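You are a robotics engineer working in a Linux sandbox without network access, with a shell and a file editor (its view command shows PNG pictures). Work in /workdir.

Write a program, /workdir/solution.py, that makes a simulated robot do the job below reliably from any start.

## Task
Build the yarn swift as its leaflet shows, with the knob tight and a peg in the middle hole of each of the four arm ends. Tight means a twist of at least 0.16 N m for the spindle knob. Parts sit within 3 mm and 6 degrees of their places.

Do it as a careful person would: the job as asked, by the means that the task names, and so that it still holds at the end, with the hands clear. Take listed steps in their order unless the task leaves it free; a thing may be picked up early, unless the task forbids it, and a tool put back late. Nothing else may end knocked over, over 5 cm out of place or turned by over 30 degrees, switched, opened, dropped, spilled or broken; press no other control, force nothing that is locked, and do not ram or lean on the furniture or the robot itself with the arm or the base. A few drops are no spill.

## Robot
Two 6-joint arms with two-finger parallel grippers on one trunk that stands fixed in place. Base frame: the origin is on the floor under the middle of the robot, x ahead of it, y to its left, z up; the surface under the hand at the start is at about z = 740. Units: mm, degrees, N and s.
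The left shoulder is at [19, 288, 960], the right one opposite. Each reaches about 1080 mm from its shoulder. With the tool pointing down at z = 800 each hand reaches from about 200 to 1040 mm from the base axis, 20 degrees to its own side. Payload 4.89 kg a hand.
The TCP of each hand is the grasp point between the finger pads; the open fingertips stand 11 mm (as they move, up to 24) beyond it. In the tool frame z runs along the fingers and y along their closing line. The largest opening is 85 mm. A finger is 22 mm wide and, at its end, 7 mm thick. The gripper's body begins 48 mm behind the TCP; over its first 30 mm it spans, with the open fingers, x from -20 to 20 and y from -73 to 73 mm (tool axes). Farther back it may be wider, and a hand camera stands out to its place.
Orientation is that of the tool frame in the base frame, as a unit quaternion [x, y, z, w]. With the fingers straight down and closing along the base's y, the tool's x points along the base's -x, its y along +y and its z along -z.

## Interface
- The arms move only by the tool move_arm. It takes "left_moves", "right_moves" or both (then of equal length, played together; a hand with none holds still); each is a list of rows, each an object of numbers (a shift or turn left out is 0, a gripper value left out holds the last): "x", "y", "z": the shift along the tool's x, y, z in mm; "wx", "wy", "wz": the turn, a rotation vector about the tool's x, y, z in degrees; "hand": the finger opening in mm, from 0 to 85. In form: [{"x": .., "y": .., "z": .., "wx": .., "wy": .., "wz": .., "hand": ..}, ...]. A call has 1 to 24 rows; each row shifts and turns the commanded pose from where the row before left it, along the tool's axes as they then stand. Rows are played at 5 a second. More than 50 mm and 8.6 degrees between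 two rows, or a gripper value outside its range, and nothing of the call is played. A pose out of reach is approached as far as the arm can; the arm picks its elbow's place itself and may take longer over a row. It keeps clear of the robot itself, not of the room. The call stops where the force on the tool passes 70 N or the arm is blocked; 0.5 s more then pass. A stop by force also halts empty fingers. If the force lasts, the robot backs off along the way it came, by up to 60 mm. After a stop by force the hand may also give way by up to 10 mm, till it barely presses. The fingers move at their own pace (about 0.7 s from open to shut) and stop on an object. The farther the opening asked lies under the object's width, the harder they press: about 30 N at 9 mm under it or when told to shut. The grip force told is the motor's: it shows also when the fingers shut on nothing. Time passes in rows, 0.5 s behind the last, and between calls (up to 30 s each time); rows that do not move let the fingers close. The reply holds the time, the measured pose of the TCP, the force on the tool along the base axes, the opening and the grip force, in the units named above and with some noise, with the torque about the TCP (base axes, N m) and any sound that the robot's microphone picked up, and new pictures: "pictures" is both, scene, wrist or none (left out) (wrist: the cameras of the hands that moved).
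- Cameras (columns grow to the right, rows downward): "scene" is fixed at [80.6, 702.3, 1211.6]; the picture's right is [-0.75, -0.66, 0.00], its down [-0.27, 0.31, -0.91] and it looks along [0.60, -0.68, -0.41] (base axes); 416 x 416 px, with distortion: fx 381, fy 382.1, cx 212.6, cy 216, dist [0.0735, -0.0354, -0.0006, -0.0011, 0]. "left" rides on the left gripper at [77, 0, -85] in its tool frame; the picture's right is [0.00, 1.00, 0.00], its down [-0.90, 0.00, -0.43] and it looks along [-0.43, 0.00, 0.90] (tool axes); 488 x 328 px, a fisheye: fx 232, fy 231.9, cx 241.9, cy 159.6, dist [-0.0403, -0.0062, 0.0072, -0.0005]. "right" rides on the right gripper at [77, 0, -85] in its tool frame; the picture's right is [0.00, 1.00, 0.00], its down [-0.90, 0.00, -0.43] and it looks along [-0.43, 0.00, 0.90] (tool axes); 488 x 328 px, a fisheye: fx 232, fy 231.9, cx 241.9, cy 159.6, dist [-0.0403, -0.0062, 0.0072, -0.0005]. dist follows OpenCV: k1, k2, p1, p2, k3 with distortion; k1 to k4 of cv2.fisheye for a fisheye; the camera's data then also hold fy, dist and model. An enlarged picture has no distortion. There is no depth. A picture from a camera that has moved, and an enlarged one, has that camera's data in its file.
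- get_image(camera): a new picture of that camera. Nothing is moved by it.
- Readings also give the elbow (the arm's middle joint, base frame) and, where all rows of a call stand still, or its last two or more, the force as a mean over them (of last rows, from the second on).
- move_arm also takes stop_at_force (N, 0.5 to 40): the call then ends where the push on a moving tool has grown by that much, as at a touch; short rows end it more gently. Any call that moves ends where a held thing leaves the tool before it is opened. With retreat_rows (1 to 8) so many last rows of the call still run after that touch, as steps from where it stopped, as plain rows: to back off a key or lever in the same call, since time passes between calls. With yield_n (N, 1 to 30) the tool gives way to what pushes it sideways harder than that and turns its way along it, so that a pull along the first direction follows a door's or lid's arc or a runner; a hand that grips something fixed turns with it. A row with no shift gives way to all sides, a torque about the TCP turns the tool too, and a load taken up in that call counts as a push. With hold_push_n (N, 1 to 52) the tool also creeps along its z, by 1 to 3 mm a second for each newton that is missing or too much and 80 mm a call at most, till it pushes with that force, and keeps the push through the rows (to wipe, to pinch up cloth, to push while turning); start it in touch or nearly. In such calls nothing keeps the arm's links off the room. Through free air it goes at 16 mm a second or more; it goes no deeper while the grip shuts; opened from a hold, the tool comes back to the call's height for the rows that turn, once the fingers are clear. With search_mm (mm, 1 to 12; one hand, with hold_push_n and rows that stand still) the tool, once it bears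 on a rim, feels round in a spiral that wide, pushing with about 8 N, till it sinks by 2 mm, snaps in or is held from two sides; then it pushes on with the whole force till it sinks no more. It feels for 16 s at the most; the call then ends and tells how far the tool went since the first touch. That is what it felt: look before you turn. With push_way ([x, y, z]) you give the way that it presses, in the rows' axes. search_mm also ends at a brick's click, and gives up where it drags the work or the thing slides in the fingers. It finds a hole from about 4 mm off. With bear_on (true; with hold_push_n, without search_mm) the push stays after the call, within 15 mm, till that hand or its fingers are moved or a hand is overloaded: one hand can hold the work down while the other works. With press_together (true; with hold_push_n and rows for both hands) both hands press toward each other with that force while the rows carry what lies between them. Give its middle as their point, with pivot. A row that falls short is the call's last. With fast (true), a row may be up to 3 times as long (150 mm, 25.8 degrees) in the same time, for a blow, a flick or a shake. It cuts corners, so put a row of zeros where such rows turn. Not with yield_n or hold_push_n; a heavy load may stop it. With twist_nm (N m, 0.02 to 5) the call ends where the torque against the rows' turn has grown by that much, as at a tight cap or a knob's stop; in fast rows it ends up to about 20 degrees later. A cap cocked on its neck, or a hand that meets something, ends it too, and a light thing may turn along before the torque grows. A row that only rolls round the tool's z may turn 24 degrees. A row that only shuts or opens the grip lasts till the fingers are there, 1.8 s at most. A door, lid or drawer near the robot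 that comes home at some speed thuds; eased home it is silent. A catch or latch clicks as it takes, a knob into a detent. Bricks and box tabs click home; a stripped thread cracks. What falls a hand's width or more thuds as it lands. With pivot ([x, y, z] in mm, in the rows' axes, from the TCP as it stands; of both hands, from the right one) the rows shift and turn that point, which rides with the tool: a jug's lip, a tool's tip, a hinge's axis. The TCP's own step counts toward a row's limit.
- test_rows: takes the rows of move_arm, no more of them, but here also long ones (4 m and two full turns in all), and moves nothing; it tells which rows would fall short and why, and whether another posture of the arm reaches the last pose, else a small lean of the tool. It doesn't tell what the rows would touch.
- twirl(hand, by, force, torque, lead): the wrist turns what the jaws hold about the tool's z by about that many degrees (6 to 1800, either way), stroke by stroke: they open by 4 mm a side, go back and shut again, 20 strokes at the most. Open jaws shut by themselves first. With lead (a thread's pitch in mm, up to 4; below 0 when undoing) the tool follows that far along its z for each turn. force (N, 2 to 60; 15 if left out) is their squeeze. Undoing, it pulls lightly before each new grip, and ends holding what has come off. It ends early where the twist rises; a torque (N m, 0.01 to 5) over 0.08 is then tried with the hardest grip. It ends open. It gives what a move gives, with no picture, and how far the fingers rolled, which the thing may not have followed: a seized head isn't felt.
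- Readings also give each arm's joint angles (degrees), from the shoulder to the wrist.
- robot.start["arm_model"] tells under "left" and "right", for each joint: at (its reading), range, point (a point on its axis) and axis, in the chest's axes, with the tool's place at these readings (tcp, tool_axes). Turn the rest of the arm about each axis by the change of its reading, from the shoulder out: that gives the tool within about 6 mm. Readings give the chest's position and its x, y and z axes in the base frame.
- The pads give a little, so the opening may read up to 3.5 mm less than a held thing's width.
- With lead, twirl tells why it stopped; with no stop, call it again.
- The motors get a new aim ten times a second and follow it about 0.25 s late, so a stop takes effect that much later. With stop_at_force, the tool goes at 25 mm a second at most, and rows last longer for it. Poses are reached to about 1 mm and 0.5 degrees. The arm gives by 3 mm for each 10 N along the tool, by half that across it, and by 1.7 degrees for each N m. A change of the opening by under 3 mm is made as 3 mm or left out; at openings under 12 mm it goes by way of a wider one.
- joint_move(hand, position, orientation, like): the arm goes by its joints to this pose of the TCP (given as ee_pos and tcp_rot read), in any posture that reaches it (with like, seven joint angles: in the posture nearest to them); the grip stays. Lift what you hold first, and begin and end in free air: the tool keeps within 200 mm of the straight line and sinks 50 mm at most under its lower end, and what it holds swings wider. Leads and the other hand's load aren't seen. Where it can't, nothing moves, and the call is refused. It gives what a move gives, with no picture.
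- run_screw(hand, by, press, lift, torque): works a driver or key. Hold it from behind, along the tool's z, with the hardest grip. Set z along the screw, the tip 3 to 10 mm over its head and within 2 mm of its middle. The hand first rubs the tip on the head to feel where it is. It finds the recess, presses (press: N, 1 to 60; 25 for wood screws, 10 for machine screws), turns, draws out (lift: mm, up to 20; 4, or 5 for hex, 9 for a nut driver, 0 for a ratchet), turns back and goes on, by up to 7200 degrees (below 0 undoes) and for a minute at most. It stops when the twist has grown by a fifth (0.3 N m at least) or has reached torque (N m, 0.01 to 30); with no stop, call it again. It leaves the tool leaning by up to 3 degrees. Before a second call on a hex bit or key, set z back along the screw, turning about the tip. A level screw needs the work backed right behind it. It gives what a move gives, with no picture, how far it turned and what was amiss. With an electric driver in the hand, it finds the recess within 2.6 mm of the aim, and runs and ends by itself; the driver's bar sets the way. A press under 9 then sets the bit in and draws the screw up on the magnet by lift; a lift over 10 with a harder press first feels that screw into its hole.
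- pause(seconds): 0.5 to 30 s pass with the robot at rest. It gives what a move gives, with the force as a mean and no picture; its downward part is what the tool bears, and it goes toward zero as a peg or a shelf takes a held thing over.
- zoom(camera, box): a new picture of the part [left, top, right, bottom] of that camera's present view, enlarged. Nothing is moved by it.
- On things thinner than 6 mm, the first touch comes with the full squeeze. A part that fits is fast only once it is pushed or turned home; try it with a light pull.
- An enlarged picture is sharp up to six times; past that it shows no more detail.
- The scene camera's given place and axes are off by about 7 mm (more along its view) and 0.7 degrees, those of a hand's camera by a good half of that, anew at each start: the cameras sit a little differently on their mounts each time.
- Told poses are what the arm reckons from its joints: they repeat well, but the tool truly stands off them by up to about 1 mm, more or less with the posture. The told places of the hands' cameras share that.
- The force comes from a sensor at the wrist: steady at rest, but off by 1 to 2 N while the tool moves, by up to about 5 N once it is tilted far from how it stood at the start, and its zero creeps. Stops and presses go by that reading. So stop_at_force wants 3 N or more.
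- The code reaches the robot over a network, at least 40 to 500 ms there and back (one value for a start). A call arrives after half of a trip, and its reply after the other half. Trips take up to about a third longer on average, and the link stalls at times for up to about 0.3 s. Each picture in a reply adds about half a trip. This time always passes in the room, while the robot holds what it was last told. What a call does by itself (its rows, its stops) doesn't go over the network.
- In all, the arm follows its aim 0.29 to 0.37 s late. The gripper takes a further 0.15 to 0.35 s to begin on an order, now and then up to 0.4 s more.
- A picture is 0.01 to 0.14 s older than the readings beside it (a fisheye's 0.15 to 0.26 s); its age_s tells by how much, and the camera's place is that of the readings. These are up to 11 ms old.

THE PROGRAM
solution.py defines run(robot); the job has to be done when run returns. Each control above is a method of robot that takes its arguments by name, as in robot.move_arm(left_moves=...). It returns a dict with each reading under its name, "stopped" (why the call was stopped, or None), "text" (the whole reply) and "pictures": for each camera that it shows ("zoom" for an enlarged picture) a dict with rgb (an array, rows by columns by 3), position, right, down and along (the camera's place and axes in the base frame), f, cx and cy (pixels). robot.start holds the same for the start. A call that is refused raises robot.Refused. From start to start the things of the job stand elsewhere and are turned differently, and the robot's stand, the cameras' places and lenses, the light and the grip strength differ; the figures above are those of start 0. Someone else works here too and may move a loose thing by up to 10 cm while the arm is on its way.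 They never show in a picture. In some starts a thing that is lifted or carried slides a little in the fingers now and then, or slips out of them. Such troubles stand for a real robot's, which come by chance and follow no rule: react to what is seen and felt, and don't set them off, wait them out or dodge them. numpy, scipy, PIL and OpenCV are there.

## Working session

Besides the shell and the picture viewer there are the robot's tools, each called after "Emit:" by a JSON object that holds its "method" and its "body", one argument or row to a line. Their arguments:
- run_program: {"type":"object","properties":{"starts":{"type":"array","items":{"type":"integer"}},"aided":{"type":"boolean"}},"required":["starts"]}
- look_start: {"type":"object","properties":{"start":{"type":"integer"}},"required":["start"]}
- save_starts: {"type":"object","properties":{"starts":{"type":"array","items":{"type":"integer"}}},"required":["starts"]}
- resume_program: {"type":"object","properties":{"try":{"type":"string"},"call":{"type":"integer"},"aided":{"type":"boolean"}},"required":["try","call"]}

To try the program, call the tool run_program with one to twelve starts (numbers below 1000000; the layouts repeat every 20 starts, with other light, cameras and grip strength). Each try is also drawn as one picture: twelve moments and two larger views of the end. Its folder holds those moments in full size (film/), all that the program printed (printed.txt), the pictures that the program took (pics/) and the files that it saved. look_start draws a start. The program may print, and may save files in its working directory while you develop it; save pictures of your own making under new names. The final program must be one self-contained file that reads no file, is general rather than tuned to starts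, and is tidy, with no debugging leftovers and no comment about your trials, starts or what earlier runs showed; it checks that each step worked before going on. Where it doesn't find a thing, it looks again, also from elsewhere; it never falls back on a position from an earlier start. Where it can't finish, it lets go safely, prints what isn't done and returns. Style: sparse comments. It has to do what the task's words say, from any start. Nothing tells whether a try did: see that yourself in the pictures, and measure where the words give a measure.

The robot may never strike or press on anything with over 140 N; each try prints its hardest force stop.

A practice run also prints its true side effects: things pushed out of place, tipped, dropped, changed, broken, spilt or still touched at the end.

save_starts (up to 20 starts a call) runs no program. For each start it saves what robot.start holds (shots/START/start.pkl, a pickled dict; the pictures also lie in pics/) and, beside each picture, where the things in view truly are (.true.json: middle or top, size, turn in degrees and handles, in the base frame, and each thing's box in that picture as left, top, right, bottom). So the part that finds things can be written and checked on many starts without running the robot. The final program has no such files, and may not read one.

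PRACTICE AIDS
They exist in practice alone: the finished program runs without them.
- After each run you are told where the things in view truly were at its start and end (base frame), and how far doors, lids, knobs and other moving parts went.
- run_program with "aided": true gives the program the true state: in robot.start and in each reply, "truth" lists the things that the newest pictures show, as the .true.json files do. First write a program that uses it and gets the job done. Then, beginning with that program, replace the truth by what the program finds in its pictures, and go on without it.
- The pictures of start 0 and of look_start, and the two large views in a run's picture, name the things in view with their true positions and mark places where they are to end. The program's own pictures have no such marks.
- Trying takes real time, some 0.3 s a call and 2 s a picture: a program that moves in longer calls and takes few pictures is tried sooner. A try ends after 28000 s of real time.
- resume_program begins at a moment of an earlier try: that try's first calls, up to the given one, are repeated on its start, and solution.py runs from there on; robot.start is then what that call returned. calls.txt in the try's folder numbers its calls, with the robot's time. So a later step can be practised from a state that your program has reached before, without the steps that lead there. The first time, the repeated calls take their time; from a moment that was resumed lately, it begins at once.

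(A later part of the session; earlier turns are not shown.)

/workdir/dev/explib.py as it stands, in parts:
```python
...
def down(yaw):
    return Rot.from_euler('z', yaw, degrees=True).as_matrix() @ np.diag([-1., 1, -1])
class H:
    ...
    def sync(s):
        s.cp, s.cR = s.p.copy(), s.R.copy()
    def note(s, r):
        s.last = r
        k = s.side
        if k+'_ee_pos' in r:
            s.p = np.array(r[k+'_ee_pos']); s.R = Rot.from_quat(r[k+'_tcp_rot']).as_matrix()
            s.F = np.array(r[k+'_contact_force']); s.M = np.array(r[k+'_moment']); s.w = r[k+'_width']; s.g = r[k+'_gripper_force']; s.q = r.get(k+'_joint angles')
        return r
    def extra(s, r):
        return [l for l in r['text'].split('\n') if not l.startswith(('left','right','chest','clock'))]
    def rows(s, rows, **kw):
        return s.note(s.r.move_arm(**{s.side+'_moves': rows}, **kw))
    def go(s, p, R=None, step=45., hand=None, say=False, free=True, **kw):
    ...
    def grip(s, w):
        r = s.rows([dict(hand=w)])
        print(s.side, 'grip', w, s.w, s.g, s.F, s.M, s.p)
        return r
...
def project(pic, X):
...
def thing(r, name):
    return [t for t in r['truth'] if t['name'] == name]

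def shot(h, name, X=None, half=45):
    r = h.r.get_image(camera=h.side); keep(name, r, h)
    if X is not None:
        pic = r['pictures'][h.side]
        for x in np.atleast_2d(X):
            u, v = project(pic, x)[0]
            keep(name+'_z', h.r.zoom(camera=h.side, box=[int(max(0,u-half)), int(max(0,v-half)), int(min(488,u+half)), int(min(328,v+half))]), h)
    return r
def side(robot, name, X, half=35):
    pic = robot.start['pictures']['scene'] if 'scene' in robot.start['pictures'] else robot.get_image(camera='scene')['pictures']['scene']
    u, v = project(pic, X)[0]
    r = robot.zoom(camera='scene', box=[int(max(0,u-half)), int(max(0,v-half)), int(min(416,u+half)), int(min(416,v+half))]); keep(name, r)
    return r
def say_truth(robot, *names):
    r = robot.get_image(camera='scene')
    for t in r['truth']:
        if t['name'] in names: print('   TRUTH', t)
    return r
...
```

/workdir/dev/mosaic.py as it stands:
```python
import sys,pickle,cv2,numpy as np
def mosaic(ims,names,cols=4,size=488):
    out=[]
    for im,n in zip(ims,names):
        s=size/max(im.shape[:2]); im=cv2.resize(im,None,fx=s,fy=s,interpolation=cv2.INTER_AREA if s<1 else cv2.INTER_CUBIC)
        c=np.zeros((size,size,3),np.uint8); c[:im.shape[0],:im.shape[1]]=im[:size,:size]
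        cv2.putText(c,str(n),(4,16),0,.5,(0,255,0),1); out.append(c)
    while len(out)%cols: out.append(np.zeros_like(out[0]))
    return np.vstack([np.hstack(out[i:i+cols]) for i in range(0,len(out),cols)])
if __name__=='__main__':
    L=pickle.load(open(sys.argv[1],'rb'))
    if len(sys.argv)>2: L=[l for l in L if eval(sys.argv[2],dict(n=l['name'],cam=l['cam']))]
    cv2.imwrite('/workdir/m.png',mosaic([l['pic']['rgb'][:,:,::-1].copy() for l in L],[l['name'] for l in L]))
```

```bash
cd /workdir; cat > dev/exp_knob.py <<'EOF'
import time
def run(robot):
    robot.start.update(robot.pause(seconds=.5))
    L, h = H(robot,'left'), H(robot,'right')
    robot.start['pictures'] = robot.get_image(camera='scene')['pictures']
    C = np.array([662.4, 18.3, 0.])
    h.go(C+855*Z, down(-120))
    h.rows([dict(wz=-22.)]*10); h.sync()
    print(h.p, h.q)
    h.go(C+847*Z, down(100)); print(h.p, h.q)
    h.grip(18)
    for k in range(12):
        t = time.time()
        r = h.rows([dict(wz=5)]*4, twist_nm=.25)
        print('ROLL', h.p, h.F, h.M, h.w, h.q[6], r['stopped'], h.extra(r), r['clock'], time.time()-t)
        say_truth(robot, 'spindle knob', 'spindle foot')
        if r['stopped']: break
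    r = h.note(robot.pause(seconds=1)); print(h.p, h.F, h.M, h.q[6])
    side(robot, 'after', C+825*Z, 20)
EOF
cat dev/explib.py dev/exp_knob.py > solution.py
```

```text
(no output)
```

Emit:
{"method": "resume_program", "body": {
  "try": "014_start0",
  "call": 173,
  "aided": true
}}

```text
start 0: the program ran to its end; ended at 437 s after 32 calls; force stops 0; side effects: sw knob is still touched; picture: runs/016_start0/film.png
truly, at the start (base frame, mm): spindle foot middle [786.0, 3.0, 790.0], turned 80.0 degrees; cross foot middle [677.0, 273.0, 760.0], turned 92.0 degrees; bearing collar middle [597.0, 314.0, 766.0], turned 39.0 degrees; pale swift arm middle [526.0, 248.0, 759.0], turned -89.0 degrees; dark swift arm middle [595.0, -135.0, 759.0], turned -89.0 degrees; swift peg middle [691.0, -213.0, 810.0], turned -89.0 degrees; swift peg middle [692.0, -273.0, 810.0], turned -89.0 degrees; swift peg middle [751.0, -212.0, 810.0], turned -89.0 degrees; swift peg middle [752.0, -272.0, 810.0], turned -89.0 degrees; spindle knob middle [667.0, -95.0, 764.0], turned -16.0 degrees; swift board middle [665.0, 61.0, 753.0], turned -89.0 degrees
truly, at the end (base frame, mm): spindle foot middle [662.0, 17.0, 790.0], turned -60.0 degrees; cross foot middle [662.0, 17.0, 760.0], turned -149.0 degrees; bearing collar middle [662.0, 17.0, 784.0], turned 25.0 degrees; pale swift arm middle [662.0, 17.0, 807.0], turned 122.0 degrees; dark swift arm middle [662.0, 17.0, 807.0], turned 32.0 degrees; swift peg middle [691.0, -213.0, 810.0], turned -89.0 degrees; swift peg middle [692.0, -273.0, 810.0], turned -89.0 degrees; swift peg middle [751.0, -212.0, 810.0], turned -89.0 degrees; swift peg middle [752.0, -272.0, 810.0], turned -89.0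 degrees; spindle knob middle [662.0, 17.0, 830.0], turned 67.0 degrees; swift board middle [665.0, 61.0, 753.0], turned -89.0 degrees; swift leaflet middle [981.0, 193.0, 873.0], turned -89.0 degrees; yellow baby jumper middle [972.0, -209.0, 769.0], its own corners (two of the hem, then the upper outer ends) [[931.0, -138.0, 746.0], [1038.0, -320.0, 749.0], [1023.0, -180.0, 748.0], [1015.0, -181.0, 745.0]], the middle of its top edge [1009.0, -152.0, 759.0], 21% lying open; finishing basket middle [975.0, -225.0, 780.0], turned -90.0 degrees
ot_top_z': [817.0, 843.0]}
ROLL [662.4  18.9 846.7] [-1.9  2.3  0.1] [ 0.03 -0.06  0.04] 31.9 65.4 None [] 426.9 6.038746118545532
   TRUTH {'name': 'spindle foot', 'centre': [662.0, 18.0, 790.0], 'size': [260.0, 40.0, 78.0], 'yaw': -46.0, 'tilt': 0, 'foot_top_z': [751.0, 830.0]}
   TRUTH {'name': 'spindle knob', 'centre': [662.0, 18.0, 830.0], 'size': [32.0, 32.0, 26.0], 'yaw': 166.0, 'tilt': 0, 'foot_top_z': [817.0, 843.0]}
ROLL [662.6  19.  846.6] [-0.6  0.   0.5] [ 0.06 -0.07  0.03] 31.9 85.2 None [] 428.6 5.239715576171875
   TRUTH {'name': 'spindle foot', 'centre': [662.0, 18.0, 790.0], 'size': [260.0, 40.0, 78.0], 'yaw': -46.0, 'tilt': 0, 'foot_top_z': [751.0, 830.0]}
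   TRUTH {'name': 'spindle knob', 'centre': [662.0, 18.0, 830.0], 'size': [32.0, 32.0, 26.0], 'yaw': 147.0, 'tilt': 0, 'foot_top_z': [817.0, 843.0]}
ROLL [662.9  19.3 846.6] [0.9 1.1 0.5] [ 0.07 -0.12  0.03] 31.9 105.4 None [] 430.2 5.752687215805054
   TRUTH {'name': 'spindle foot', 'centre': [662.0, 18.0, 790.0], 'size': [260.0, 40.0, 78.0], 'yaw': -46.0, 'tilt': 0, 'foot_top_z': [751.0, 830.0]}
   TRUTH {'name': 'spindle knob', 'centre': [662.0, 18.0, 830.0], 'size': [32.0, 32.0, 26.0], 'yaw': 126.0, 'tilt': 0, 'foot_top_z': [817.0, 843.0]}
ROLL [662.7  18.9 846.6] [0.  0.3 0.4] [-0.1  -0.22  0.03] 31.9 125.4 None [] 431.9 6.564856052398682
   TRUTH {'name': 'spindle foot', 'centre': [662.0, 18.0, 790.0], 'size': [260.0, 40.0, 78.0], 'yaw': -46.0, 'tilt': 0, 'foot_top_z': [751.0, 830.0]}
   TRUTH {'name': 'spindle knob', 'centre': [662.0, 18.0, 830.0], 'size': [32.0, 32.0, 26.0], 'yaw': 106.0, 'tilt': 0, 'foot_top_z': [817.0, 843.0]}
ROLL [663.1  19.  846.6] [0.7 0.4 0.2] [-0.05 -0.29  0.22] 31.9 145.0 None [] 433.6 5.998495101928711
   TRUTH {'name': 'spindle foot', 'centre': [662.0, 18.0, 790.0], 'size': [260.0, 40.0, 78.0], 'yaw': -46.0, 'tilt': 0, 'foot_top_z': [751.0, 830.0]}
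   TRUTH {'name': 'spindle knob', 'centre': [662.0, 18.0, 830.0], 'size': [32.0, 32.0, 26.0], 'yaw': 87.0, 'tilt': 0, 'foot_top_z': [817.0, 843.0]}
ROLL [662.8  18.4 846.3] [-0.6 -0.7  0.7] [-0.25 -0.08  0.28] 31.9 164.7 None [] 435.2 8.43232774734497
   TRUTH {'name': 'spindle foot', 'centre': [662.0, 17.0, 790.0], 'size': [260.0, 40.0, 78.0], 'yaw': -59.0, 'tilt': 0, 'foot_top_z': [751.0, 830.0]}
   TRUTH {'name': 'spindle knob', 'centre': [662.0, 17.0, 830.0], 'size': [32.0, 32.0, 26.0], 'yaw': 67.0, 'tilt': 0, 'foot_top_z': [817.0, 843.0]}
[662.8  18.5 846.3] [-0.6 -0.9  0.3] [-0.23 -0.13  0.21] 164.8
```

```bash
cd /workdir; cut -c1-200 runs/016_start0/printed.txt | sed "s/'size'.*'yaw'/yaw/" | head -60;  python3 dev/mosaic.py runs/016_start0/log.pkl "cam=='zoom'"
```

```text
[662.6  17.8 854.9] [25.6, 42.0, 0.0, 75.0, 116.8, 89.8, -74.2]
[662.7  18.  846.9] [25.5, 42.3, 0.0, 75.9, 118.5, 89.7, -74.7]
right grip 18 31.9 30.0 [ 0.3 -0.2  0.7] [0.03 0.04 0.  ] [662.6  18.1 846.9]
ROLL [662.7  18.3 846.9] [ 0.1 -0.1  0.7] [0.   0.04 0.02] 31.9 -54.7 None [] 416.8 4.766463756561279
   TRUTH {'name': 'spindle foot', 'centre': [662.0, 18.0, 790.0], yaw: -46.0, 'tilt': 0, 'foot_top_z': [751.0, 830.0]}
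   TRUTH {'name': 'spindle knob', 'centre': [662.0, 18.0, 830.0], yaw: -74.0, 'tilt': 0, 'foot_top_z': [817.0, 843.0]}
ROLL [662.5  18.5 846.9] [-0.6 -0.6  0.8] [ 0.07 -0.04  0.03] 31.9 -34.7 None [] 418.5 5.043260812759399
   TRUTH {'name': 'spindle foot', 'centre': [662.0, 18.0, 790.0], yaw: -46.0, 'tilt': 0, 'foot_top_z': [751.0, 830.0]}
   TRUTH {'name': 'spindle knob', 'centre': [662.0, 18.0, 830.0], yaw: -94.0, 'tilt': 0, 'foot_top_z': [817.0, 843.0]}
ROLL [662.3  18.5 846.9] [0.1 0.3 0.4] [-0.02  0.03  0.02] 31.9 -14.4 None [] 420.2 4.389441013336182
   TRUTH {'name': 'spindle foot', 'centre': [662.0, 18.0, 790.0], yaw: -46.0, 'tilt': 0, 'foot_top_z': [751.0, 830.0]}
   TRUTH {'name': 'spindle knob', 'centre': [662.0, 18.0, 830.0], yaw: -114.0, 'tilt': 0, 'foot_top_z': [817.0, 843.0]}
ROLL [662.2  18.6 846.9] [ 0.2 -0.1  0.8] [-0.14 -0.08  0.03] 31.9 5.4 None [] 421.8 5.35284161567688
   TRUTH {'name': 'spindle foot', 'centre': [662.0, 18.0, 790.0], yaw: -46.0, 'tilt': 0, 'foot_top_z': [751.0, 830.0]}
   TRUTH {'name': 'spindle knob', 'centre': [662.0, 18.0, 830.0], yaw: -134.0, 'tilt': 0, 'foot_top_z': [817.0, 843.0]}
ROLL [662.2  18.7 846.7] [-0.3  0.7  0.5] [0.02 0.   0.04] 31.9 25.5 None [] 423.5 4.700874328613281
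   TRUTH {'name': 'spindle foot', 'centre': [662.0, 18.0, 790.0], yaw: -46.0, 'tilt': 0, 'foot_top_z': [751.0, 830.0]}
   TRUTH {'name': 'spindle knob', 'centre': [662.0, 18.0, 830.0], yaw: -154.0, 'tilt': 0, 'foot_top_z': [817.0, 843.0]}
ROLL [662.3  18.8 846.7] [-1.   1.   0.5] [-0.07 -0.06  0.03] 31.9 45.6 None [] 425.2 6.041117191314697
   TRUTH {'name': 'spindle foot', 'centre': [662.0, 18.0, 790.0], yaw: -46.0, 'tilt': 0, 'foot_top_z': [751.0, 829.0]}
   TRUTH {'name': 'spindle knob', 'centre': [662.0, 18.0, 830.0], yaw: -174.0, 'tilt': 0, 'foot_top_z': [817.0, 843.0]}
ROLL [662.4  18.9 846.7] [-1.9  2.3  0.1] [ 0.03 -0.06  0.04] 31.9 65.4 None [] 426.9 6.038746118545532
   TRUTH {'name': 'spindle foot', 'centre': [662.0, 18.0, 790.0], yaw: -46.0, 'tilt': 0, 'foot_top_z': [751.0, 830.0]}
   TRUTH {'name': 'spindle knob', 'centre': [662.0, 18.0, 830.0], yaw: 166.0, 'tilt': 0, 'foot_top_z': [817.0, 843.0]}
ROLL [662.6  19.  846.6] [-0.6  0.   0.5] [ 0.06 -0.07  0.03] 31.9 85.2 None [] 428.6 5.239715576171875
   TRUTH {'name': 'spindle foot', 'centre': [662.0, 18.0, 790.0], yaw: -46.0, 'tilt': 0, 'foot_top_z': [751.0, 830.0]}
   TRUTH {'name': 'spindle knob', 'centre': [662.0, 18.0, 830.0], yaw: 147.0, 'tilt': 0, 'foot_top_z': [817.0, 843.0]}
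ROLL [662.9  19.3 846.6] [0.9 1.1 0.5] [ 0.07 -0.12  0.03] 31.9 105.4 None [] 430.2 5.752687215805054
   TRUTH {'name': 'spindle foot', 'centre': [662.0, 18.0, 790.0], yaw: -46.0, 'tilt': 0, 'foot_top_z': [751.0, 830.0]}
   TRUTH {'name': 'spindle knob', 'centre': [662.0, 18.0, 830.0], yaw: 126.0, 'tilt': 0, 'foot_top_z': [817.0, 843.0]}
ROLL [662.7  18.9 846.6] [0.  0.3 0.4] [-0.1  -0.22  0.03] 31.9 125.4 None [] 431.9 6.564856052398682
   TRUTH {'name': 'spindle foot', 'centre': [662.0, 18.0, 790.0], yaw: -46.0, 'tilt': 0, 'foot_top_z': [751.0, 830.0]}
   TRUTH {'name': 'spindle knob', 'centre': [662.0, 18.0, 830.0], yaw: 106.0, 'tilt': 0, 'foot_top_z': [817.0, 843.0]}
ROLL [663.1  19.  846.6] [0.7 0.4 0.2] [-0.05 -0.29  0.22] 31.9 145.0 None [] 433.6 5.998495101928711
   TRUTH {'name': 'spindle foot', 'centre': [662.0, 18.0, 790.0], yaw: -46.0, 'tilt': 0, 'foot_top_z': [751.0, 830.0]}
   TRUTH {'name': 'spindle knob', 'centre': [662.0, 18.0, 830.0], yaw: 87.0, 'tilt': 0, 'foot_top_z': [817.0, 843.0]}
ROLL [662.8  18.4 846.3] [-0.6 -0.7  0.7] [-0.25 -0.08  0.28] 31.9 164.7 None [] 435.2 8.43232774734497
   TRUTH {'name': 'spindle foot', 'centre': [662.0, 17.0, 790.0], yaw: -59.0, 'tilt': 0, 'foot_top_z': [751.0, 830.0]}
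   TRUTH {'name': 'spindle knob', 'centre': [662.0, 17.0, 830.0], yaw: 67.0, 'tilt': 0, 'foot_top_z': [817.0, 843.0]}
[662.8  18.5 846.3] [-0.6 -0.9  0.3] [-0.23 -0.13  0.21] 164.8
```

```bash
cd /workdir; tail -2 runs/016_start0/calls.txt; cat > dev/exp_peg.py <<'EOF'
import time
def run(robot):
    robot.start.update(robot.pause(seconds=.5))
    L, h = H(robot,'left'), H(robot,'right')
    robot.start['pictures'] = robot.get_image(camera='scene')['pictures']
    h.grip(45); h.go(h.p+110*Z)
    h.go(h.cp, down(-45))
    r = say_truth(robot, 'spindle foot', 'pale swift arm', 'dark swift arm', 'swift peg')
    t = thing(r, 'pale swift arm')[0]; C = np.array([*t['centre'][:2], 0.]); a = np.radians(t['yaw']-180)
    hole = C + 145*np.array([np.cos(a), np.sin(a), 0])
    shot(h, 'top', [C+830*Z], 60)
    g = np.array([691., -213, 0])
    h.go(g+950*Z, down(-45), hand=34); shot(h, 'peg hover', [g+860*Z, g+770*Z], 50)
    h.go(g+900*Z); shot(h, 'peg hover2', [g+860*Z, g+770*Z], 50)
    h.go(g+838*Z, step=15); h.grip(4)
    h.go(g+870*Z, step=4, say=True); shot(h, 'peg up', [h.p-85*Z], 30); side(robot, 'peg up', h.p-60*Z, 25)
    h.go(g+970*Z); h.go(hole+970*Z, down(0)); h.go(hole+915*Z+[3,3,0]); h.go(hole+906*Z)
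    shot(h, 'over hole', [h.p-85*Z], 30); side(robot, 'over hole', h.p-85*Z, 25)
    print(hole, h.p)
    say_truth(robot, 'swift peg')
EOF
cat dev/explib.py dev/exp_peg.py > solution.py
```

```text
204 436.9 s pause
205 437.0 s zoom
```

Emit:
{"method": "resume_program", "body": {
  "try": "016_start0",
  "call": 205,
  "aided": true
}}

```text
start 0: the program ran to its end; ended at 460 s after 30 calls; force stops 0; side effects: sw peg1 is still touched; picture: runs/017_start0/film.png
truly, at the start (base frame, mm): spindle foot middle [786.0, 3.0, 790.0], turned 80.0 degrees; cross foot middle [677.0, 273.0, 760.0], turned 92.0 degrees; bearing collar middle [597.0, 314.0, 766.0], turned 39.0 degrees; pale swift arm middle [526.0, 248.0, 759.0], turned -89.0 degrees; dark swift arm middle [595.0, -135.0, 759.0], turned -89.0 degrees; swift peg middle [691.0, -213.0, 810.0], turned -89.0 degrees; swift peg middle [692.0, -273.0, 810.0], turned -89.0 degrees; swift peg middle [751.0, -212.0, 810.0], turned -89.0 degrees; swift peg middle [752.0, -272.0, 810.0], turned -89.0 degrees; spindle knob middle [667.0, -95.0, 764.0], turned -16.0 degrees; swift board middle [665.0, 61.0, 753.0], turned -89.0 degrees
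truly, at the end (base frame, mm): spindle foot middle [662.0, 17.0, 790.0], turned -60.0 degrees; cross foot middle [662.0, 17.0, 760.0], turned -149.0 degrees; bearing collar middle [662.0, 17.0, 784.0], turned 25.0 degrees; pale swift arm middle [662.0, 18.0, 807.0], turned 122.0 degrees; dark swift arm middle [662.0, 18.0, 807.0], turned 32.0 degrees; swift peg middle [739.0, -105.0, 879.0], turned -44.0 degrees; swift peg middle [692.0, -273.0, 810.0], turned -89.0 degrees; swift peg middle [751.0, -212.0, 810.0], turned -89.0 degrees; swift peg middle [752.0, -272.0, 810.0], turned -89.0 degrees; spindle knob middle [662.0, 17.0, 830.0], turned 67.0 degrees; swift board middle [665.0, 61.0, 753.0], turned -89.0 degrees; yellow baby jumper middle [972.0, -209.0, 769.0], its own corners (two of the hem, then the upper outer ends) [[931.0, -138.0, 746.0], [1038.0, -320.0, 749.0], [1023.0, -180.0, 748.0], [1015.0, -181.0, 745.0]], the middle of its top edge [1009.0, -152.0, 759.0], 21% lying open; finishing basket middle [975.0, -225.0, 780.0], turned -90.0 degrees; swift leaflet middle [981.0, 193.0, 873.0], turned -89.0 degrees
right grip 45 45.0 0.1 [ 0.  -0.4  0.5] [ 0.06 -0.01  0.  ] [662.6  18.3 846.5]
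   TRUTH {'name': 'spindle foot', 'centre': [662.0, 17.0, 790.0], 'size': [260.0, 40.0, 78.0], 'yaw': -60.0, 'tilt': 0, 'foot_top_z': [751.0, 829.0]}
   TRUTH {'name': 'pale swift arm', 'centre': [662.0, 18.0, 807.0], 'size': [400.0, 30.0, 16.0], 'yaw': 122.0, 'tilt': 0, 'foot_top_z': [799.0, 815.0]}
   TRUTH {'name': 'dark swift arm', 'centre': [662.0, 18.0, 807.0], 'size': [400.0, 30.0, 16.0], 'yaw': 32.0, 'tilt': 0, 'foot_top_z': [799.0, 815.0]}
   TRUTH {'name': 'swift peg', 'centre': [691.0, -213.0, 810.0], 'size': [19.0, 19.0, 115.0], 'yaw': -89.0, 'tilt': 0, 'foot_top_z': [753.0, 868.0]}
   TRUTH {'name': 'swift peg', 'centre': [692.0, -273.0, 810.0], 'size': [19.0, 19.0, 115.0], 'yaw': -89.0, 'tilt': 0, 'foot_top_z': [753.0, 868.0]}
   TRUTH {'name': 'swift peg', 'centre': [751.0, -212.0, 810.0], 'size': [19.0, 19.0, 115.0], 'yaw': -89.0, 'tilt': 0, 'foot_top_z': [753.0, 868.0]}
   TRUTH {'name': 'swift peg', 'centre': [752.0, -272.0, 810.0], 'size': [19.0, 19.0, 115.0], 'yaw': -89.0, 'tilt': 0, 'foot_top_z': [753.0, 868.0]}
right grip 4 14.9 29.8 [0.4 0.2 0.5] [-0.03  0.06  0.02] [ 691.  -212.7  837.5]
right go [ 691. -213.  870.] err [-0.2  0.1 -0.3] [ 0.1  -0.24 -0.02] F [ 0.  -0.3 -0.2] M [ 0.04  0.01 -0.02] w 14.9 29.8 j7 51.5 None 454.1 []
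[ 738.84 -104.97    0.  ] [ 738.4 -105.2  906. ]
   TRUTH {'name': 'swift peg', 'centre': [739.0, -105.0, 879.0], 'size': [19.0, 19.0, 115.0], 'yaw': -44.0, 'tilt': 0, 'foot_top_z': [821.0, 937.0]}
   TRUTH {'name': 'swift peg', 'centre': [692.0, -273.0, 810.0], 'size': [19.0, 19.0, 115.0], 'yaw': -89.0, 'tilt': 0, 'foot_top_z': [753.0, 868.0]}
   TRUTH {'name': 'swift peg', 'centre': [751.0, -212.0, 810.0], 'size': [19.0, 19.0, 115.0], 'yaw': -89.0, 'tilt': 0, 'foot_top_z': [753.0, 868.0]}
   TRUTH {'name': 'swift peg', 'centre': [752.0, -272.0, 810.0], 'size': [19.0, 19.0, 115.0], 'yaw': -89.0, 'tilt': 0, 'foot_top_z': [753.0, 868.0]}
```

```bash
cd /workdir; cut -c1-200 runs/017_start0/printed.txt | head -60;  python3 dev/mosaic.py runs/017_start0/log.pkl
```

```text
right grip 45 45.0 0.1 [ 0.  -0.4  0.5] [ 0.06 -0.01  0.  ] [662.6  18.3 846.5]
   TRUTH {'name': 'spindle foot', 'centre': [662.0, 17.0, 790.0], 'size': [260.0, 40.0, 78.0], 'yaw': -60.0, 'tilt': 0, 'foot_top_z': [751.0, 829.0]}
   TRUTH {'name': 'pale swift arm', 'centre': [662.0, 18.0, 807.0], 'size': [400.0, 30.0, 16.0], 'yaw': 122.0, 'tilt': 0, 'foot_top_z': [799.0, 815.0]}
   TRUTH {'name': 'dark swift arm', 'centre': [662.0, 18.0, 807.0], 'size': [400.0, 30.0, 16.0], 'yaw': 32.0, 'tilt': 0, 'foot_top_z': [799.0, 815.0]}
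   TRUTH {'name': 'swift peg', 'centre': [691.0, -213.0, 810.0], 'size': [19.0, 19.0, 115.0], 'yaw': -89.0, 'tilt': 0, 'foot_top_z': [753.0, 868.0]}
   TRUTH {'name': 'swift peg', 'centre': [692.0, -273.0, 810.0], 'size': [19.0, 19.0, 115.0], 'yaw': -89.0, 'tilt': 0, 'foot_top_z': [753.0, 868.0]}
   TRUTH {'name': 'swift peg', 'centre': [751.0, -212.0, 810.0], 'size': [19.0, 19.0, 115.0], 'yaw': -89.0, 'tilt': 0, 'foot_top_z': [753.0, 868.0]}
   TRUTH {'name': 'swift peg', 'centre': [752.0, -272.0, 810.0], 'size': [19.0, 19.0, 115.0], 'yaw': -89.0, 'tilt': 0, 'foot_top_z': [753.0, 868.0]}
right grip 4 14.9 29.8 [0.4 0.2 0.5] [-0.03  0.06  0.02] [ 691.  -212.7  837.5]
right go [ 691. -213.  870.] err [-0.2  0.1 -0.3] [ 0.1  -0.24 -0.02] F [ 0.  -0.3 -0.2] M [ 0.04  0.01 -0.02] w 14.9 29.8 j7 51.5 None 454.1 []
[ 738.84 -104.97    0.  ] [ 738.4 -105.2  906. ]
   TRUTH {'name': 'swift peg', 'centre': [739.0, -105.0, 879.0], 'size': [19.0, 19.0, 115.0], 'yaw': -44.0, 'tilt': 0, 'foot_top_z': [821.0, 937.0]}
   TRUTH {'name': 'swift peg', 'centre': [692.0, -273.0, 810.0], 'size': [19.0, 19.0, 115.0], 'yaw': -89.0, 'tilt': 0, 'foot_top_z': [753.0, 868.0]}
   TRUTH {'name': 'swift peg', 'centre': [751.0, -212.0, 810.0], 'size': [19.0, 19.0, 115.0], 'yaw': -89.0, 'tilt': 0, 'foot_top_z': [753.0, 868.0]}
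   TRUTH {'name': 'swift peg', 'centre': [752.0, -272.0, 810.0], 'size': [19.0, 19.0, 115.0], 'yaw': -89.0, 'tilt': 0, 'foot_top_z': [753.0, 868.0]}
```

View /workdir/m.png

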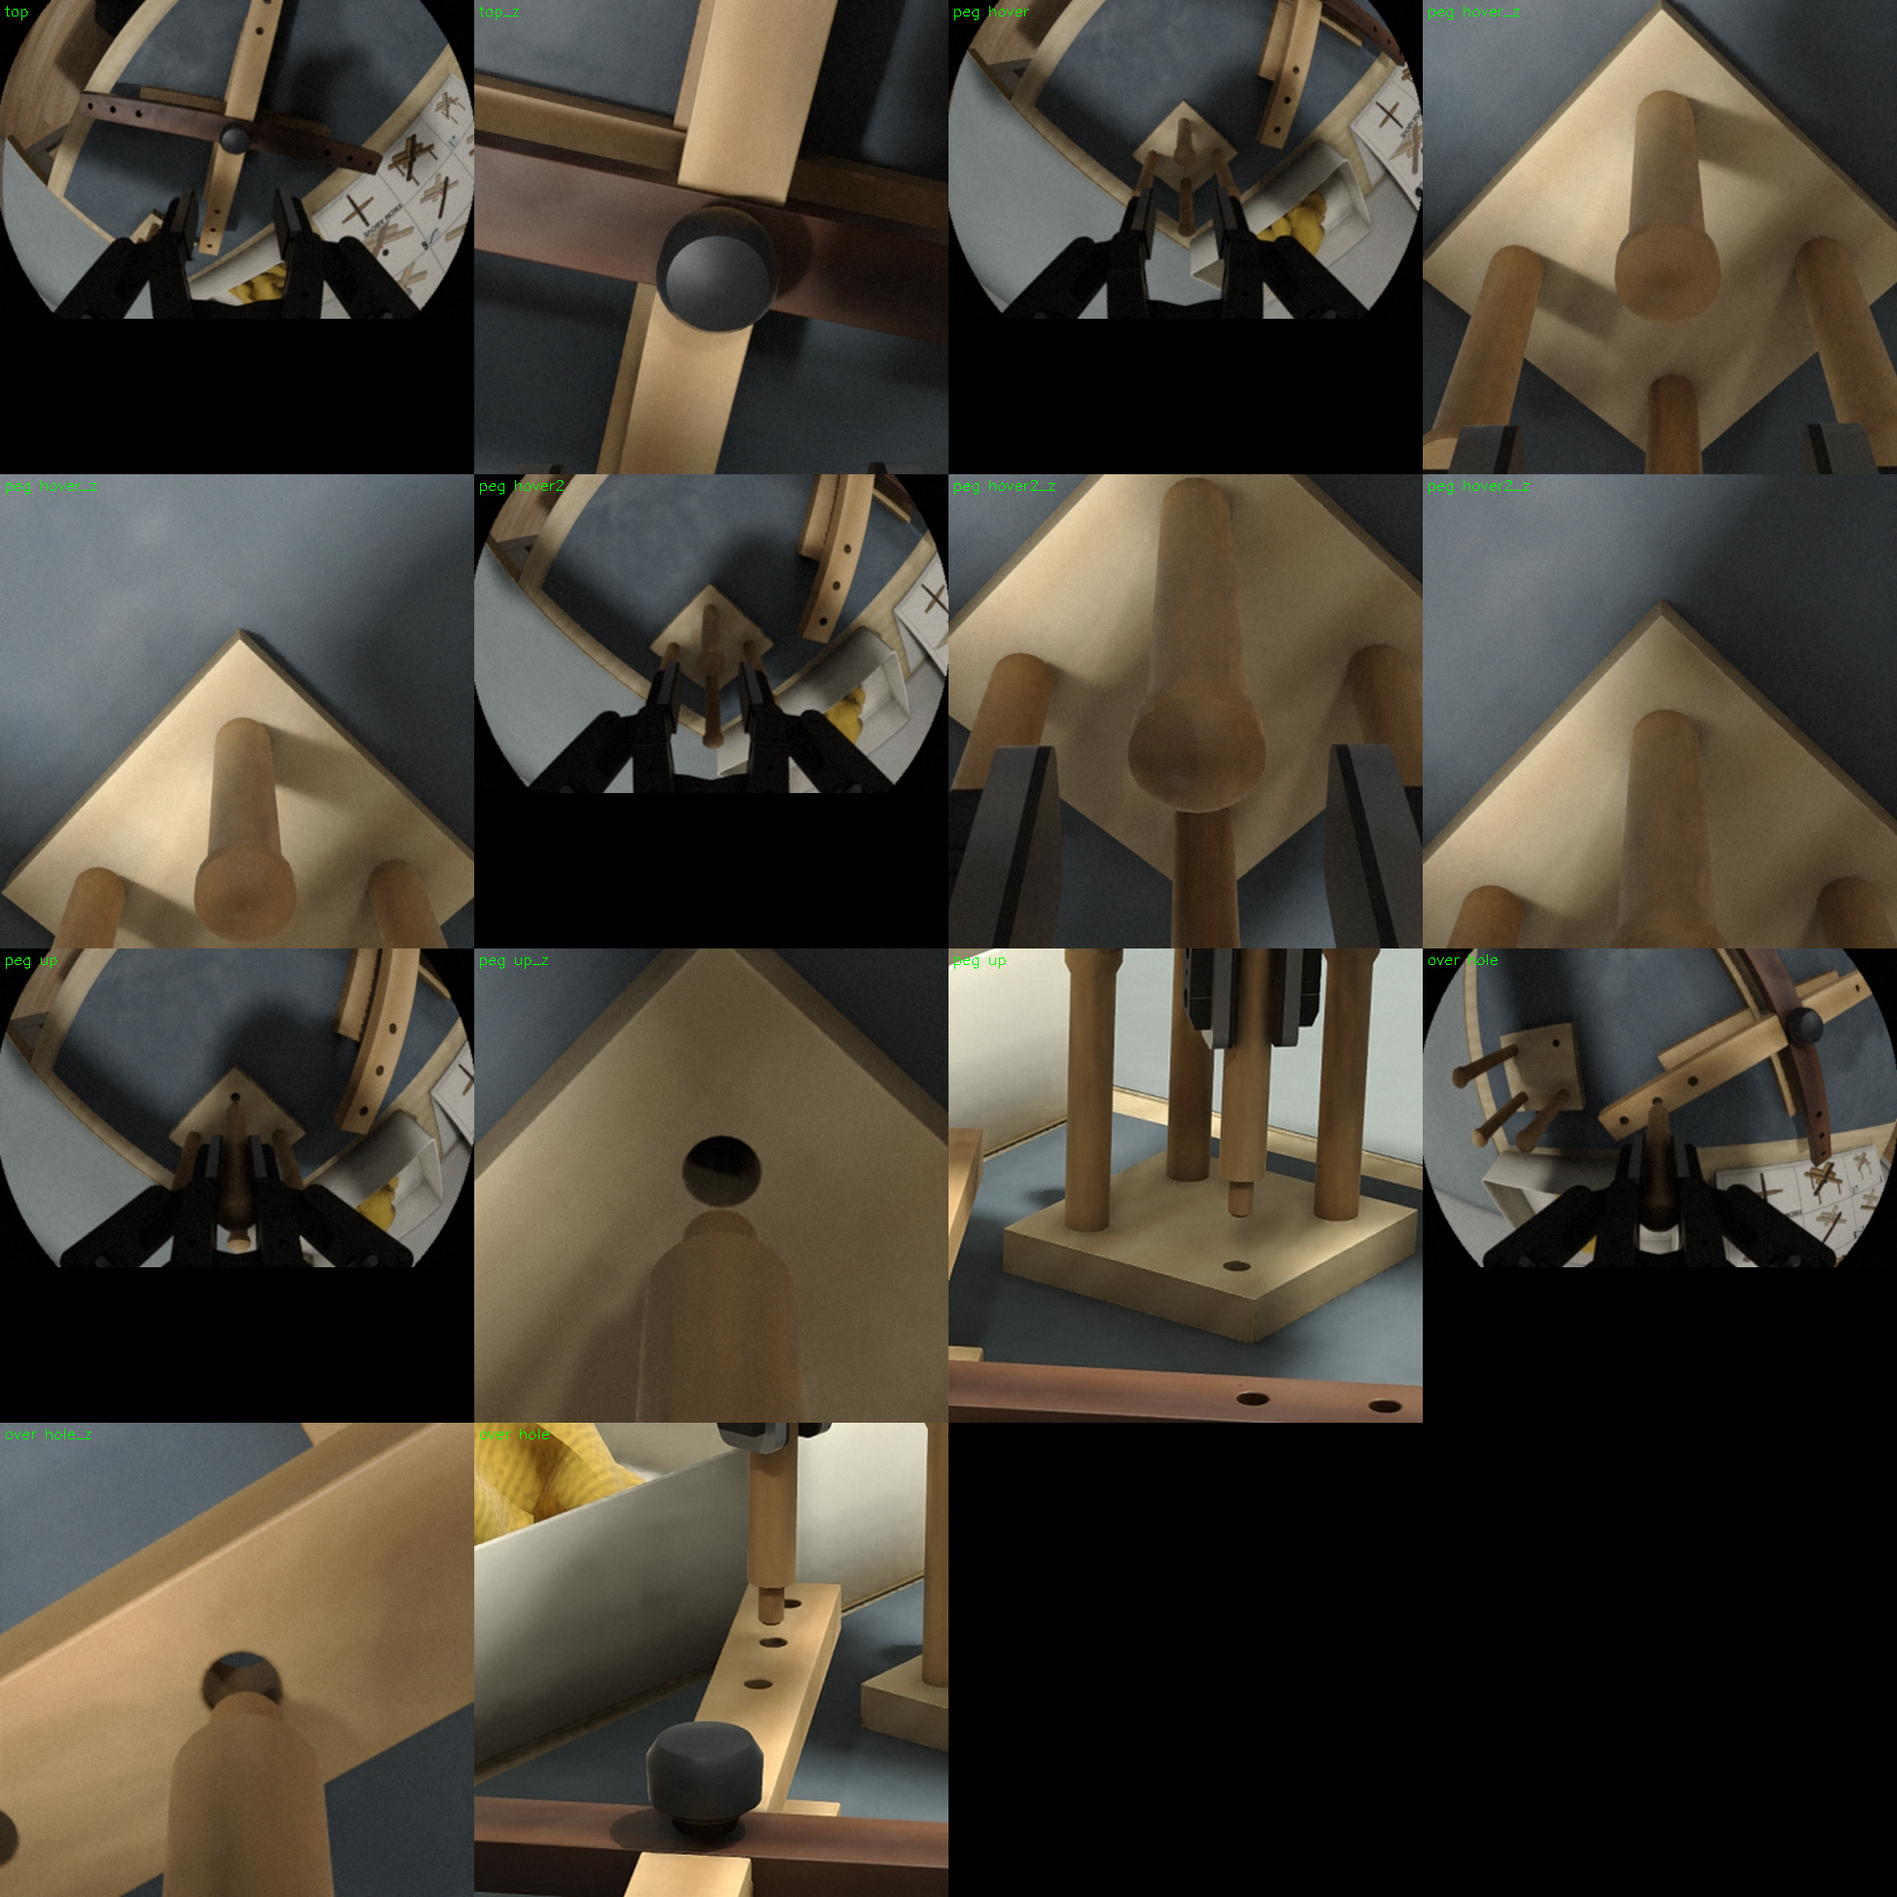

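```bash
cd /workdir; tail -2 runs/017_start0/calls.txt; cat > dev/exp_peg.py <<'EOF'
import time
def run(robot):
    robot.start.update(robot.pause(seconds=.5))
    L, h = H(robot,'left'), H(robot,'right')
    robot.start['pictures'] = robot.get_image(camera='scene')['pictures']
    P = np.array([738.7, -105.1, 0])
    def pegs():
        r = robot.get_image(camera='right')
        print('    ', [(t['name'][:5], t['centre'], t['yaw'], t['tilt'], t['foot_top_z']) for t in r['truth'] if t['name'] in ('pale swift arm','spindle foot') or t['name']=='swift peg' and t['centre'][2] > 830])
    for off in ([0,0],[1,0],[-1,0],[0,1],[0,-1],[1.5,1.5],[0,0]):
        g = P+[*off,0]
        h.go(g+912*Z+[3,3,0], down(0)); h.go(g+905*Z)
        p0 = h.p.copy(); t = time.time()
        r = h.go(g+883*Z, step=2, free=False, stop_at_force=3)
        print('OFF', off, p0, h.p, h.F, h.M, time.time()-t); pegs()
        if h.p[2] > 890:
            r = h.rows([dict(z=0)]*2, hold_push_n=3, search_mm=2); print('SEARCH', h.p, h.F, h.extra(r), r['clock']); h.sync(); pegs()
        side(robot, str(off), P+830*Z, 25)
        h.sync(); h.go(h.p+25*Z, step=5); pegs()
EOF
cat dev/explib.py dev/exp_peg.py > solution.py
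```

```text
234 460.3 s zoom
235 460.4 s get_image
```

Emit:
{"method": "resume_program", "body": {
  "try": "017_start0",
  "call": 235,
  "aided": true
}}

```text
start 0: the program ran to its end; ended at 510 s after 51 calls; force stops 0; side effects: sw peg1 is still touched; picture: runs/018_start0/film.png
truly, at the start (base frame, mm): spindle foot middle [786.0, 3.0, 790.0], turned 80.0 degrees; cross foot middle [677.0, 273.0, 760.0], turned 92.0 degrees; bearing collar middle [597.0, 314.0, 766.0], turned 39.0 degrees; pale swift arm middle [526.0, 248.0, 759.0], turned -89.0 degrees; dark swift arm middle [595.0, -135.0, 759.0], turned -89.0 degrees; swift peg middle [691.0, -213.0, 810.0], turned -89.0 degrees; swift peg middle [692.0, -273.0, 810.0], turned -89.0 degrees; swift peg middle [751.0, -212.0, 810.0], turned -89.0 degrees; swift peg middle [752.0, -272.0, 810.0], turned -89.0 degrees; spindle knob middle [667.0, -95.0, 764.0], turned -16.0 degrees; swift board middle [665.0, 61.0, 753.0], turned -89.0 degrees
truly, at the end (base frame, mm): spindle foot middle [663.0, 17.0, 790.0], turned -59.0 degrees; cross foot middle [663.0, 17.0, 760.0], turned -148.0 degrees; bearing collar middle [663.0, 17.0, 784.0], turned 25.0 degrees; pale swift arm middle [663.0, 17.0, 807.0], turned 124.0 degrees; dark swift arm middle [662.0, 17.0, 807.0], turned 34.0 degrees; swift peg middle [738.0, -106.0, 887.0], turned -45.0 degrees; swift peg middle [692.0, -273.0, 810.0], turned -89.0 degrees; swift peg middle [751.0, -212.0, 810.0], turned -89.0 degrees; swift peg middle [752.0, -272.0, 810.0], turned -89.0 degrees; spindle knob middle [663.0, 17.0, 830.0], turned 68.0 degrees; swift board middle [665.0, 61.0, 753.0], turned -89.0 degrees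; yellow baby jumper middle [972.0, -209.0, 769.0], its own corners (two of the hem, then the upper outer ends) [[931.0, -138.0, 746.0], [1038.0, -320.0, 749.0], [1023.0, -180.0, 748.0], [1015.0, -181.0, 745.0]], the middle of its top edge [1009.0, -152.0, 759.0], 21% lying open; finishing basket middle [975.0, -225.0, 780.0], turned -90.0 degrees; swift leaflet middle [981.0, 193.0, 873.0], turned -89.0 degrees
e tool changed by as much as was asked; the commanded pose now lies on the row's line, as far along as the tool got"]
OFF [0, -1] [ 739.1 -106.2  904.4] [ 739.4 -106.1  889. ] [ 0.2 -0.7  2. ] [ 0.09 -0.01 -0.01] 8.246326208114624
     [('spind', [663.0, 17.0, 790.0], -59.0, 0, [751.0, 830.0]), ('pale ', [663.0, 16.0, 808.0], 124.0, 5, [784.0, 833.0]), ('swift', [739.0, -107.0, 862.0], -44.0, 0, [805.0, 920.0])]
     [('spind', [663.0, 17.0, 790.0], -59.0, 0, [751.0, 829.0]), ('pale ', [663.0, 17.0, 807.0], 124.0, 0, [799.0, 815.0]), ('swift', [739.0, -107.0, 887.0], -44.0, 0, [830.0, 945.0])]
right go [ 740.2 -103.6  883. ] err [0.5 0.1 5.8] [ 0.12  0.06 -0.04] F [ 0.5 -0.3  1.5] M [-0.01  0.01  0.02] w 14.3 28.8 j7 14.6 stopped in row 11 (right hand): the force on the tool changed by as much as was asked; the commanded pose now lies on the row's line, as far along as the tool got 501.2 ["stopped in row 11 (right hand): the force on the tool changed by as much as was asked; the commanded pose now lies on the row's line, as far along as the tool got"]
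OFF [1.5, 1.5] [ 740.1 -104.   904.6] [ 740.7 -103.5  888.8] [ 0.5 -0.3  1.5] [-0.01  0.01  0.02] 8.083749055862427
     [('spind', [663.0, 17.0, 790.0], -59.0, 0, [751.0, 830.0]), ('pale ', [663.0, 16.0, 808.0], 124.0, 5, [783.0, 833.0]), ('swift', [741.0, -104.0, 862.0], -45.0, 1, [804.0, 920.0])]
     [('spind', [663.0, 17.0, 790.0], -59.0, 0, [751.0, 829.0]), ('pale ', [663.0, 17.0, 807.0], 124.0, 0, [799.0, 815.0]), ('swift', [740.0, -104.0, 886.0], -45.0, 1, [829.0, 944.0])]
right go [ 738.7 -105.1  883. ] err [-0.3  0.2  6. ] [-0.   -0.04 -0.04] F [ 0.4 -0.3  1.8] M [0.02 0.04 0.  ] w 14.3 28.9 j7 14.7 stopped in row 12 (right hand): the force on the tool changed by as much as was asked; the commanded pose now lies on the row's line, as far along as the tool got 508.2 ["stopped in row 12 (right hand): the force on the tool changed by as much as was asked; the commanded pose now lies on the row's line, as far along as the tool got"]
OFF [0, 0] [ 738.2 -105.2  905.1] [ 738.4 -104.9  889. ] [ 0.4 -0.3  1.8] [0.02 0.04 0.  ] 8.426780939102173
     [('spind', [663.0, 17.0, 790.0], -59.0, 0, [751.0, 830.0]), ('pale ', [663.0, 16.0, 808.0], 124.0, 5, [784.0, 833.0]), ('swift', [739.0, -106.0, 862.0], -45.0, 0, [805.0, 920.0])]
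     [('spind', [663.0, 17.0, 790.0], -59.0, 0, [751.0, 829.0]), ('pale ', [663.0, 17.0, 807.0], 124.0, 0, [799.0, 815.0]), ('swift', [738.0, -106.0, 887.0], -45.0, 0, [829.0, 944.0])]
```

```bash
cd /workdir; cut -c1-260 runs/018_start0/printed.txt | head -60;  python3 dev/mosaic.py runs/018_start0/log.pkl
```

```text
OFF [0, 0] [ 739.3 -105.4  905.6] [ 739.5 -105.2  884.2] [0.1 0.  1.9] [0.04 0.02 0.  ] 9.354647874832153
     [('spind', [662.0, 17.0, 790.0], -60.0, 0, [751.0, 830.0]), ('pale ', [662.0, 17.0, 808.0], 122.0, 5, [783.0, 833.0]), ('swift', [739.0, -106.0, 857.0], -44.0, 0, [800.0, 915.0])]
     [('spind', [662.0, 17.0, 790.0], -60.0, 0, [751.0, 830.0]), ('pale ', [662.0, 18.0, 808.0], 122.0, 4, [785.0, 831.0]), ('swift', [739.0, -105.0, 881.0], -44.0, 1, [823.0, 938.0])]
right go [ 739.7 -105.1  883. ] err [0.9 0.  5.4] [-0.1  -0.1  -0.01] F [ 0.1 -0.4  2.7] M [0.05 0.02 0.  ] w 14.3 29.2 j7 14.8 stopped in row 12 (right hand): the force on the tool changed by as much as was asked; the commanded pose now lies on the row's line
OFF [1, 0] [ 739.4 -104.9  905.1] [ 740.6 -105.1  888.4] [ 0.1 -0.4  2.7] [0.05 0.02 0.  ] 8.684236288070679
     [('spind', [663.0, 17.0, 790.0], -59.0, 0, [751.0, 830.0]), ('pale ', [663.0, 16.0, 808.0], 124.0, 5, [783.0, 834.0]), ('swift', [741.0, -106.0, 861.0], -45.0, 1, [804.0, 919.0])]
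     [('spind', [663.0, 17.0, 790.0], -59.0, 0, [751.0, 829.0]), ('pale ', [663.0, 17.0, 807.0], 124.0, 0, [799.0, 815.0]), ('swift', [740.0, -106.0, 886.0], -45.0, 1, [828.0, 944.0])]
right go [ 737.7 -105.1  883. ] err [-0.4 -0.3  6.3] [-0.   -0.04 -0.04] F [ 0.3 -0.4  2.2] M [0.03 0.01 0.  ] w 14.3 29.4 j7 14.7 stopped in row 12 (right hand): the force on the tool changed by as much as was asked; the commanded pose now lies on the row's l
OFF [-1, 0] [ 737.1 -105.   905.3] [ 737.3 -105.4  889.3] [ 0.3 -0.4  2.2] [0.03 0.01 0.  ] 7.996798992156982
     [('spind', [663.0, 17.0, 790.0], -59.0, 0, [751.0, 830.0]), ('pale ', [663.0, 16.0, 808.0], 124.0, 5, [784.0, 832.0]), ('swift', [737.0, -106.0, 862.0], -45.0, 0, [805.0, 920.0])]
     [('spind', [663.0, 17.0, 790.0], -59.0, 0, [751.0, 829.0]), ('pale ', [663.0, 17.0, 807.0], 124.0, 0, [799.0, 815.0]), ('swift', [737.0, -106.0, 887.0], -45.0, 0, [829.0, 944.0])]
right go [ 738.7 -104.1  883. ] err [0.1 0.1 6.3] [-0.   -0.04 -0.04] F [ 0.7 -0.4  2.3] M [-0.01  0.04  0.  ] w 14.3 29.9 j7 14.8 stopped in row 12 (right hand): the force on the tool changed by as much as was asked; the commanded pose now lies on the row's l
OFF [0, 1] [ 738.8 -104.   905. ] [ 738.8 -104.   889.3] [ 0.7 -0.4  2.3] [-0.01  0.04  0.  ] 7.372660160064697
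     [('spind', [663.0, 17.0, 790.0], -59.0, 0, [751.0, 830.0]), ('pale ', [663.0, 16.0, 808.0], 124.0, 5, [784.0, 832.0]), ('swift', [739.0, -105.0, 862.0], -45.0, 0, [805.0, 920.0])]
     [('spind', [663.0, 17.0, 790.0], -59.0, 0, [751.0, 829.0]), ('pale ', [663.0, 17.0, 807.0], 124.0, 0, [799.0, 815.0]), ('swift', [739.0, -104.0, 887.0], -45.0, 0, [830.0, 945.0])]
right go [ 738.7 -106.1  883. ] err [0.7 0.  6. ] [-0.12  0.12  0.12] F [ 0.2 -0.7  2. ] M [ 0.09 -0.01 -0.01] w 14.3 29.2 j7 14.2 stopped in row 11 (right hand): the force on the tool changed by as much as was asked; the commanded pose now lies on the row's l
OFF [0, -1] [ 739.1 -106.2  904.4] [ 739.4 -106.1  889. ] [ 0.2 -0.7  2. ] [ 0.09 -0.01 -0.01] 8.246326208114624
     [('spind', [663.0, 17.0, 790.0], -59.0, 0, [751.0, 830.0]), ('pale ', [663.0, 16.0, 808.0], 124.0, 5, [784.0, 833.0]), ('swift', [739.0, -107.0, 862.0], -44.0, 0, [805.0, 920.0])]
     [('spind', [663.0, 17.0, 790.0], -59.0, 0, [751.0, 829.0]), ('pale ', [663.0, 17.0, 807.0], 124.0, 0, [799.0, 815.0]), ('swift', [739.0, -107.0, 887.0], -44.0, 0, [830.0, 945.0])]
right go [ 740.2 -103.6  883. ] err [0.5 0.1 5.8] [ 0.12  0.06 -0.04] F [ 0.5 -0.3  1.5] M [-0.01  0.01  0.02] w 14.3 28.8 j7 14.6 stopped in row 11 (right hand): the force on the tool changed by as much as was asked; the commanded pose now lies on the row's l
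OFF [1.5, 1.5] [ 740.1 -104.   904.6] [ 740.7 -103.5  888.8] [ 0.5 -0.3  1.5] [-0.01  0.01  0.02] 8.083749055862427
     [('spind', [663.0, 17.0, 790.0], -59.0, 0, [751.0, 830.0]), ('pale ', [663.0, 16.0, 808.0], 124.0, 5, [783.0, 833.0]), ('swift', [741.0, -104.0, 862.0], -45.0, 1, [804.0, 920.0])]
     [('spind', [663.0, 17.0, 790.0], -59.0, 0, [751.0, 829.0]), ('pale ', [663.0, 17.0, 807.0], 124.0, 0, [799.0, 815.0]), ('swift', [740.0, -104.0, 886.0], -45.0, 1, [829.0, 944.0])]
right go [ 738.7 -105.1  883. ] err [-0.3  0.2  6. ] [-0.   -0.04 -0.04] F [ 0.4 -0.3  1.8] M [0.02 0.04 0.  ] w 14.3 28.9 j7 14.7 stopped in row 12 (right hand): the force on the tool changed by as much as was asked; the commanded pose now lies on the row's l
OFF [0, 0] [ 738.2 -105.2  905.1] [ 738.4 -104.9  889. ] [ 0.4 -0.3  1.8] [0.02 0.04 0.  ] 8.426780939102173
     [('spind', [663.0, 17.0, 790.0], -59.0, 0, [751.0, 830.0]), ('pale ', [663.0, 16.0, 808.0], 124.0, 5, [784.0, 833.0]), ('swift', [739.0, -106.0, 862.0], -45.0, 0, [805.0, 920.0])]
     [('spind', [663.0, 17.0, 790.0], -59.0, 0, [751.0, 829.0]), ('pale ', [663.0, 17.0, 807.0], 124.0, 0, [799.0, 815.0]), ('swift', [738.0, -106.0, 887.0], -45.0, 0, [829.0, 944.0])]
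```

```bash
cd /workdir; cat > dev/holefit.py <<'EOF'
from scipy.optimize import least_squares
from scipy.ndimage import map_coordinates, gaussian_filter
def holefit(pic, X, r0=4.3, arc=None, rng=2.5):
    g = gaussian_filter(pic['rgb'].astype(float), (1,1,0))
    X = np.array(X, float)
    a = np.linspace(0, 2*np.pi, 72, endpoint=False); d = np.c_[np.cos(a), np.sin(a), 0*a]
    if arc is not None: d = d[d@arc > -.2]
    for rg in (rng, 1., .6):
        s = np.linspace(r0-rg, r0+rg, 61)
        uv = project(pic, (X+d[:,None]*s[None,:,None]).reshape(-1,3))
        pr = np.log(8+map_coordinates(g[...,0], [uv[:,1], uv[:,0]], order=1, mode='nearest')).reshape(len(d), -1)
        i = np.argmax(np.abs(np.gradient(pr, axis=1)), 1)
        W = X+d*s[i][:,None]
        f = least_squares(lambda p: np.hypot(*(W[:,:2]-p[:2]).T)-p[2], [*X[:2], r0], loss='cauchy', f_scale=.1)
        X[:2] = f.x[:2]; r0 = f.x[2]
    return X, r0, np.median(np.abs(f.fun))
EOF
cat > /tmp/t.py <<'EOF'
exec(open('/workdir/dev/explib.py').read()); exec(open('/workdir/dev/holefit.py').read())
L=pickle.load(open('/workdir/runs/017_start0/log.pkl','rb'))
def on(pic,u,v,z):
    d=np.array([(u-pic['cx'])/pic['f'],(v-pic['cy'])/pic['f'],1])@np.array([pic['right'],pic['down'],pic['along']]); return pic['position']+d*(z-pic['position'][2])/d[2]
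for l in L:
    if l['name']=='peg up_z':
        X=on(l['pic'],254,229,767); X,r,e=holefit(l['pic'],X); print(X,r,e,(X-l['p'])@l['R'],l['p'])
    if l['name']=='over hole_z':
        X=on(l['pic'],249,270,815); X,r,e=holefit(l['pic'],X,arc=l['R'][:,0]); print(X,r,e,(X-l['p'])@l['R'],l['p'])
EOF
python3 /tmp/t.py
```

```text
[ 695.44 -216.33  767.  ] 4.40956544288021 0.03115051980648964 [ -5.78   0.68 102.7 ] [ 690.8 -212.9  869.7]
[ 744.2  -104.84  815.  ] 4.317567132324172 0.03056307699696781 [-5.44  0.17 91.02] [ 738.4 -105.2  906. ]
```

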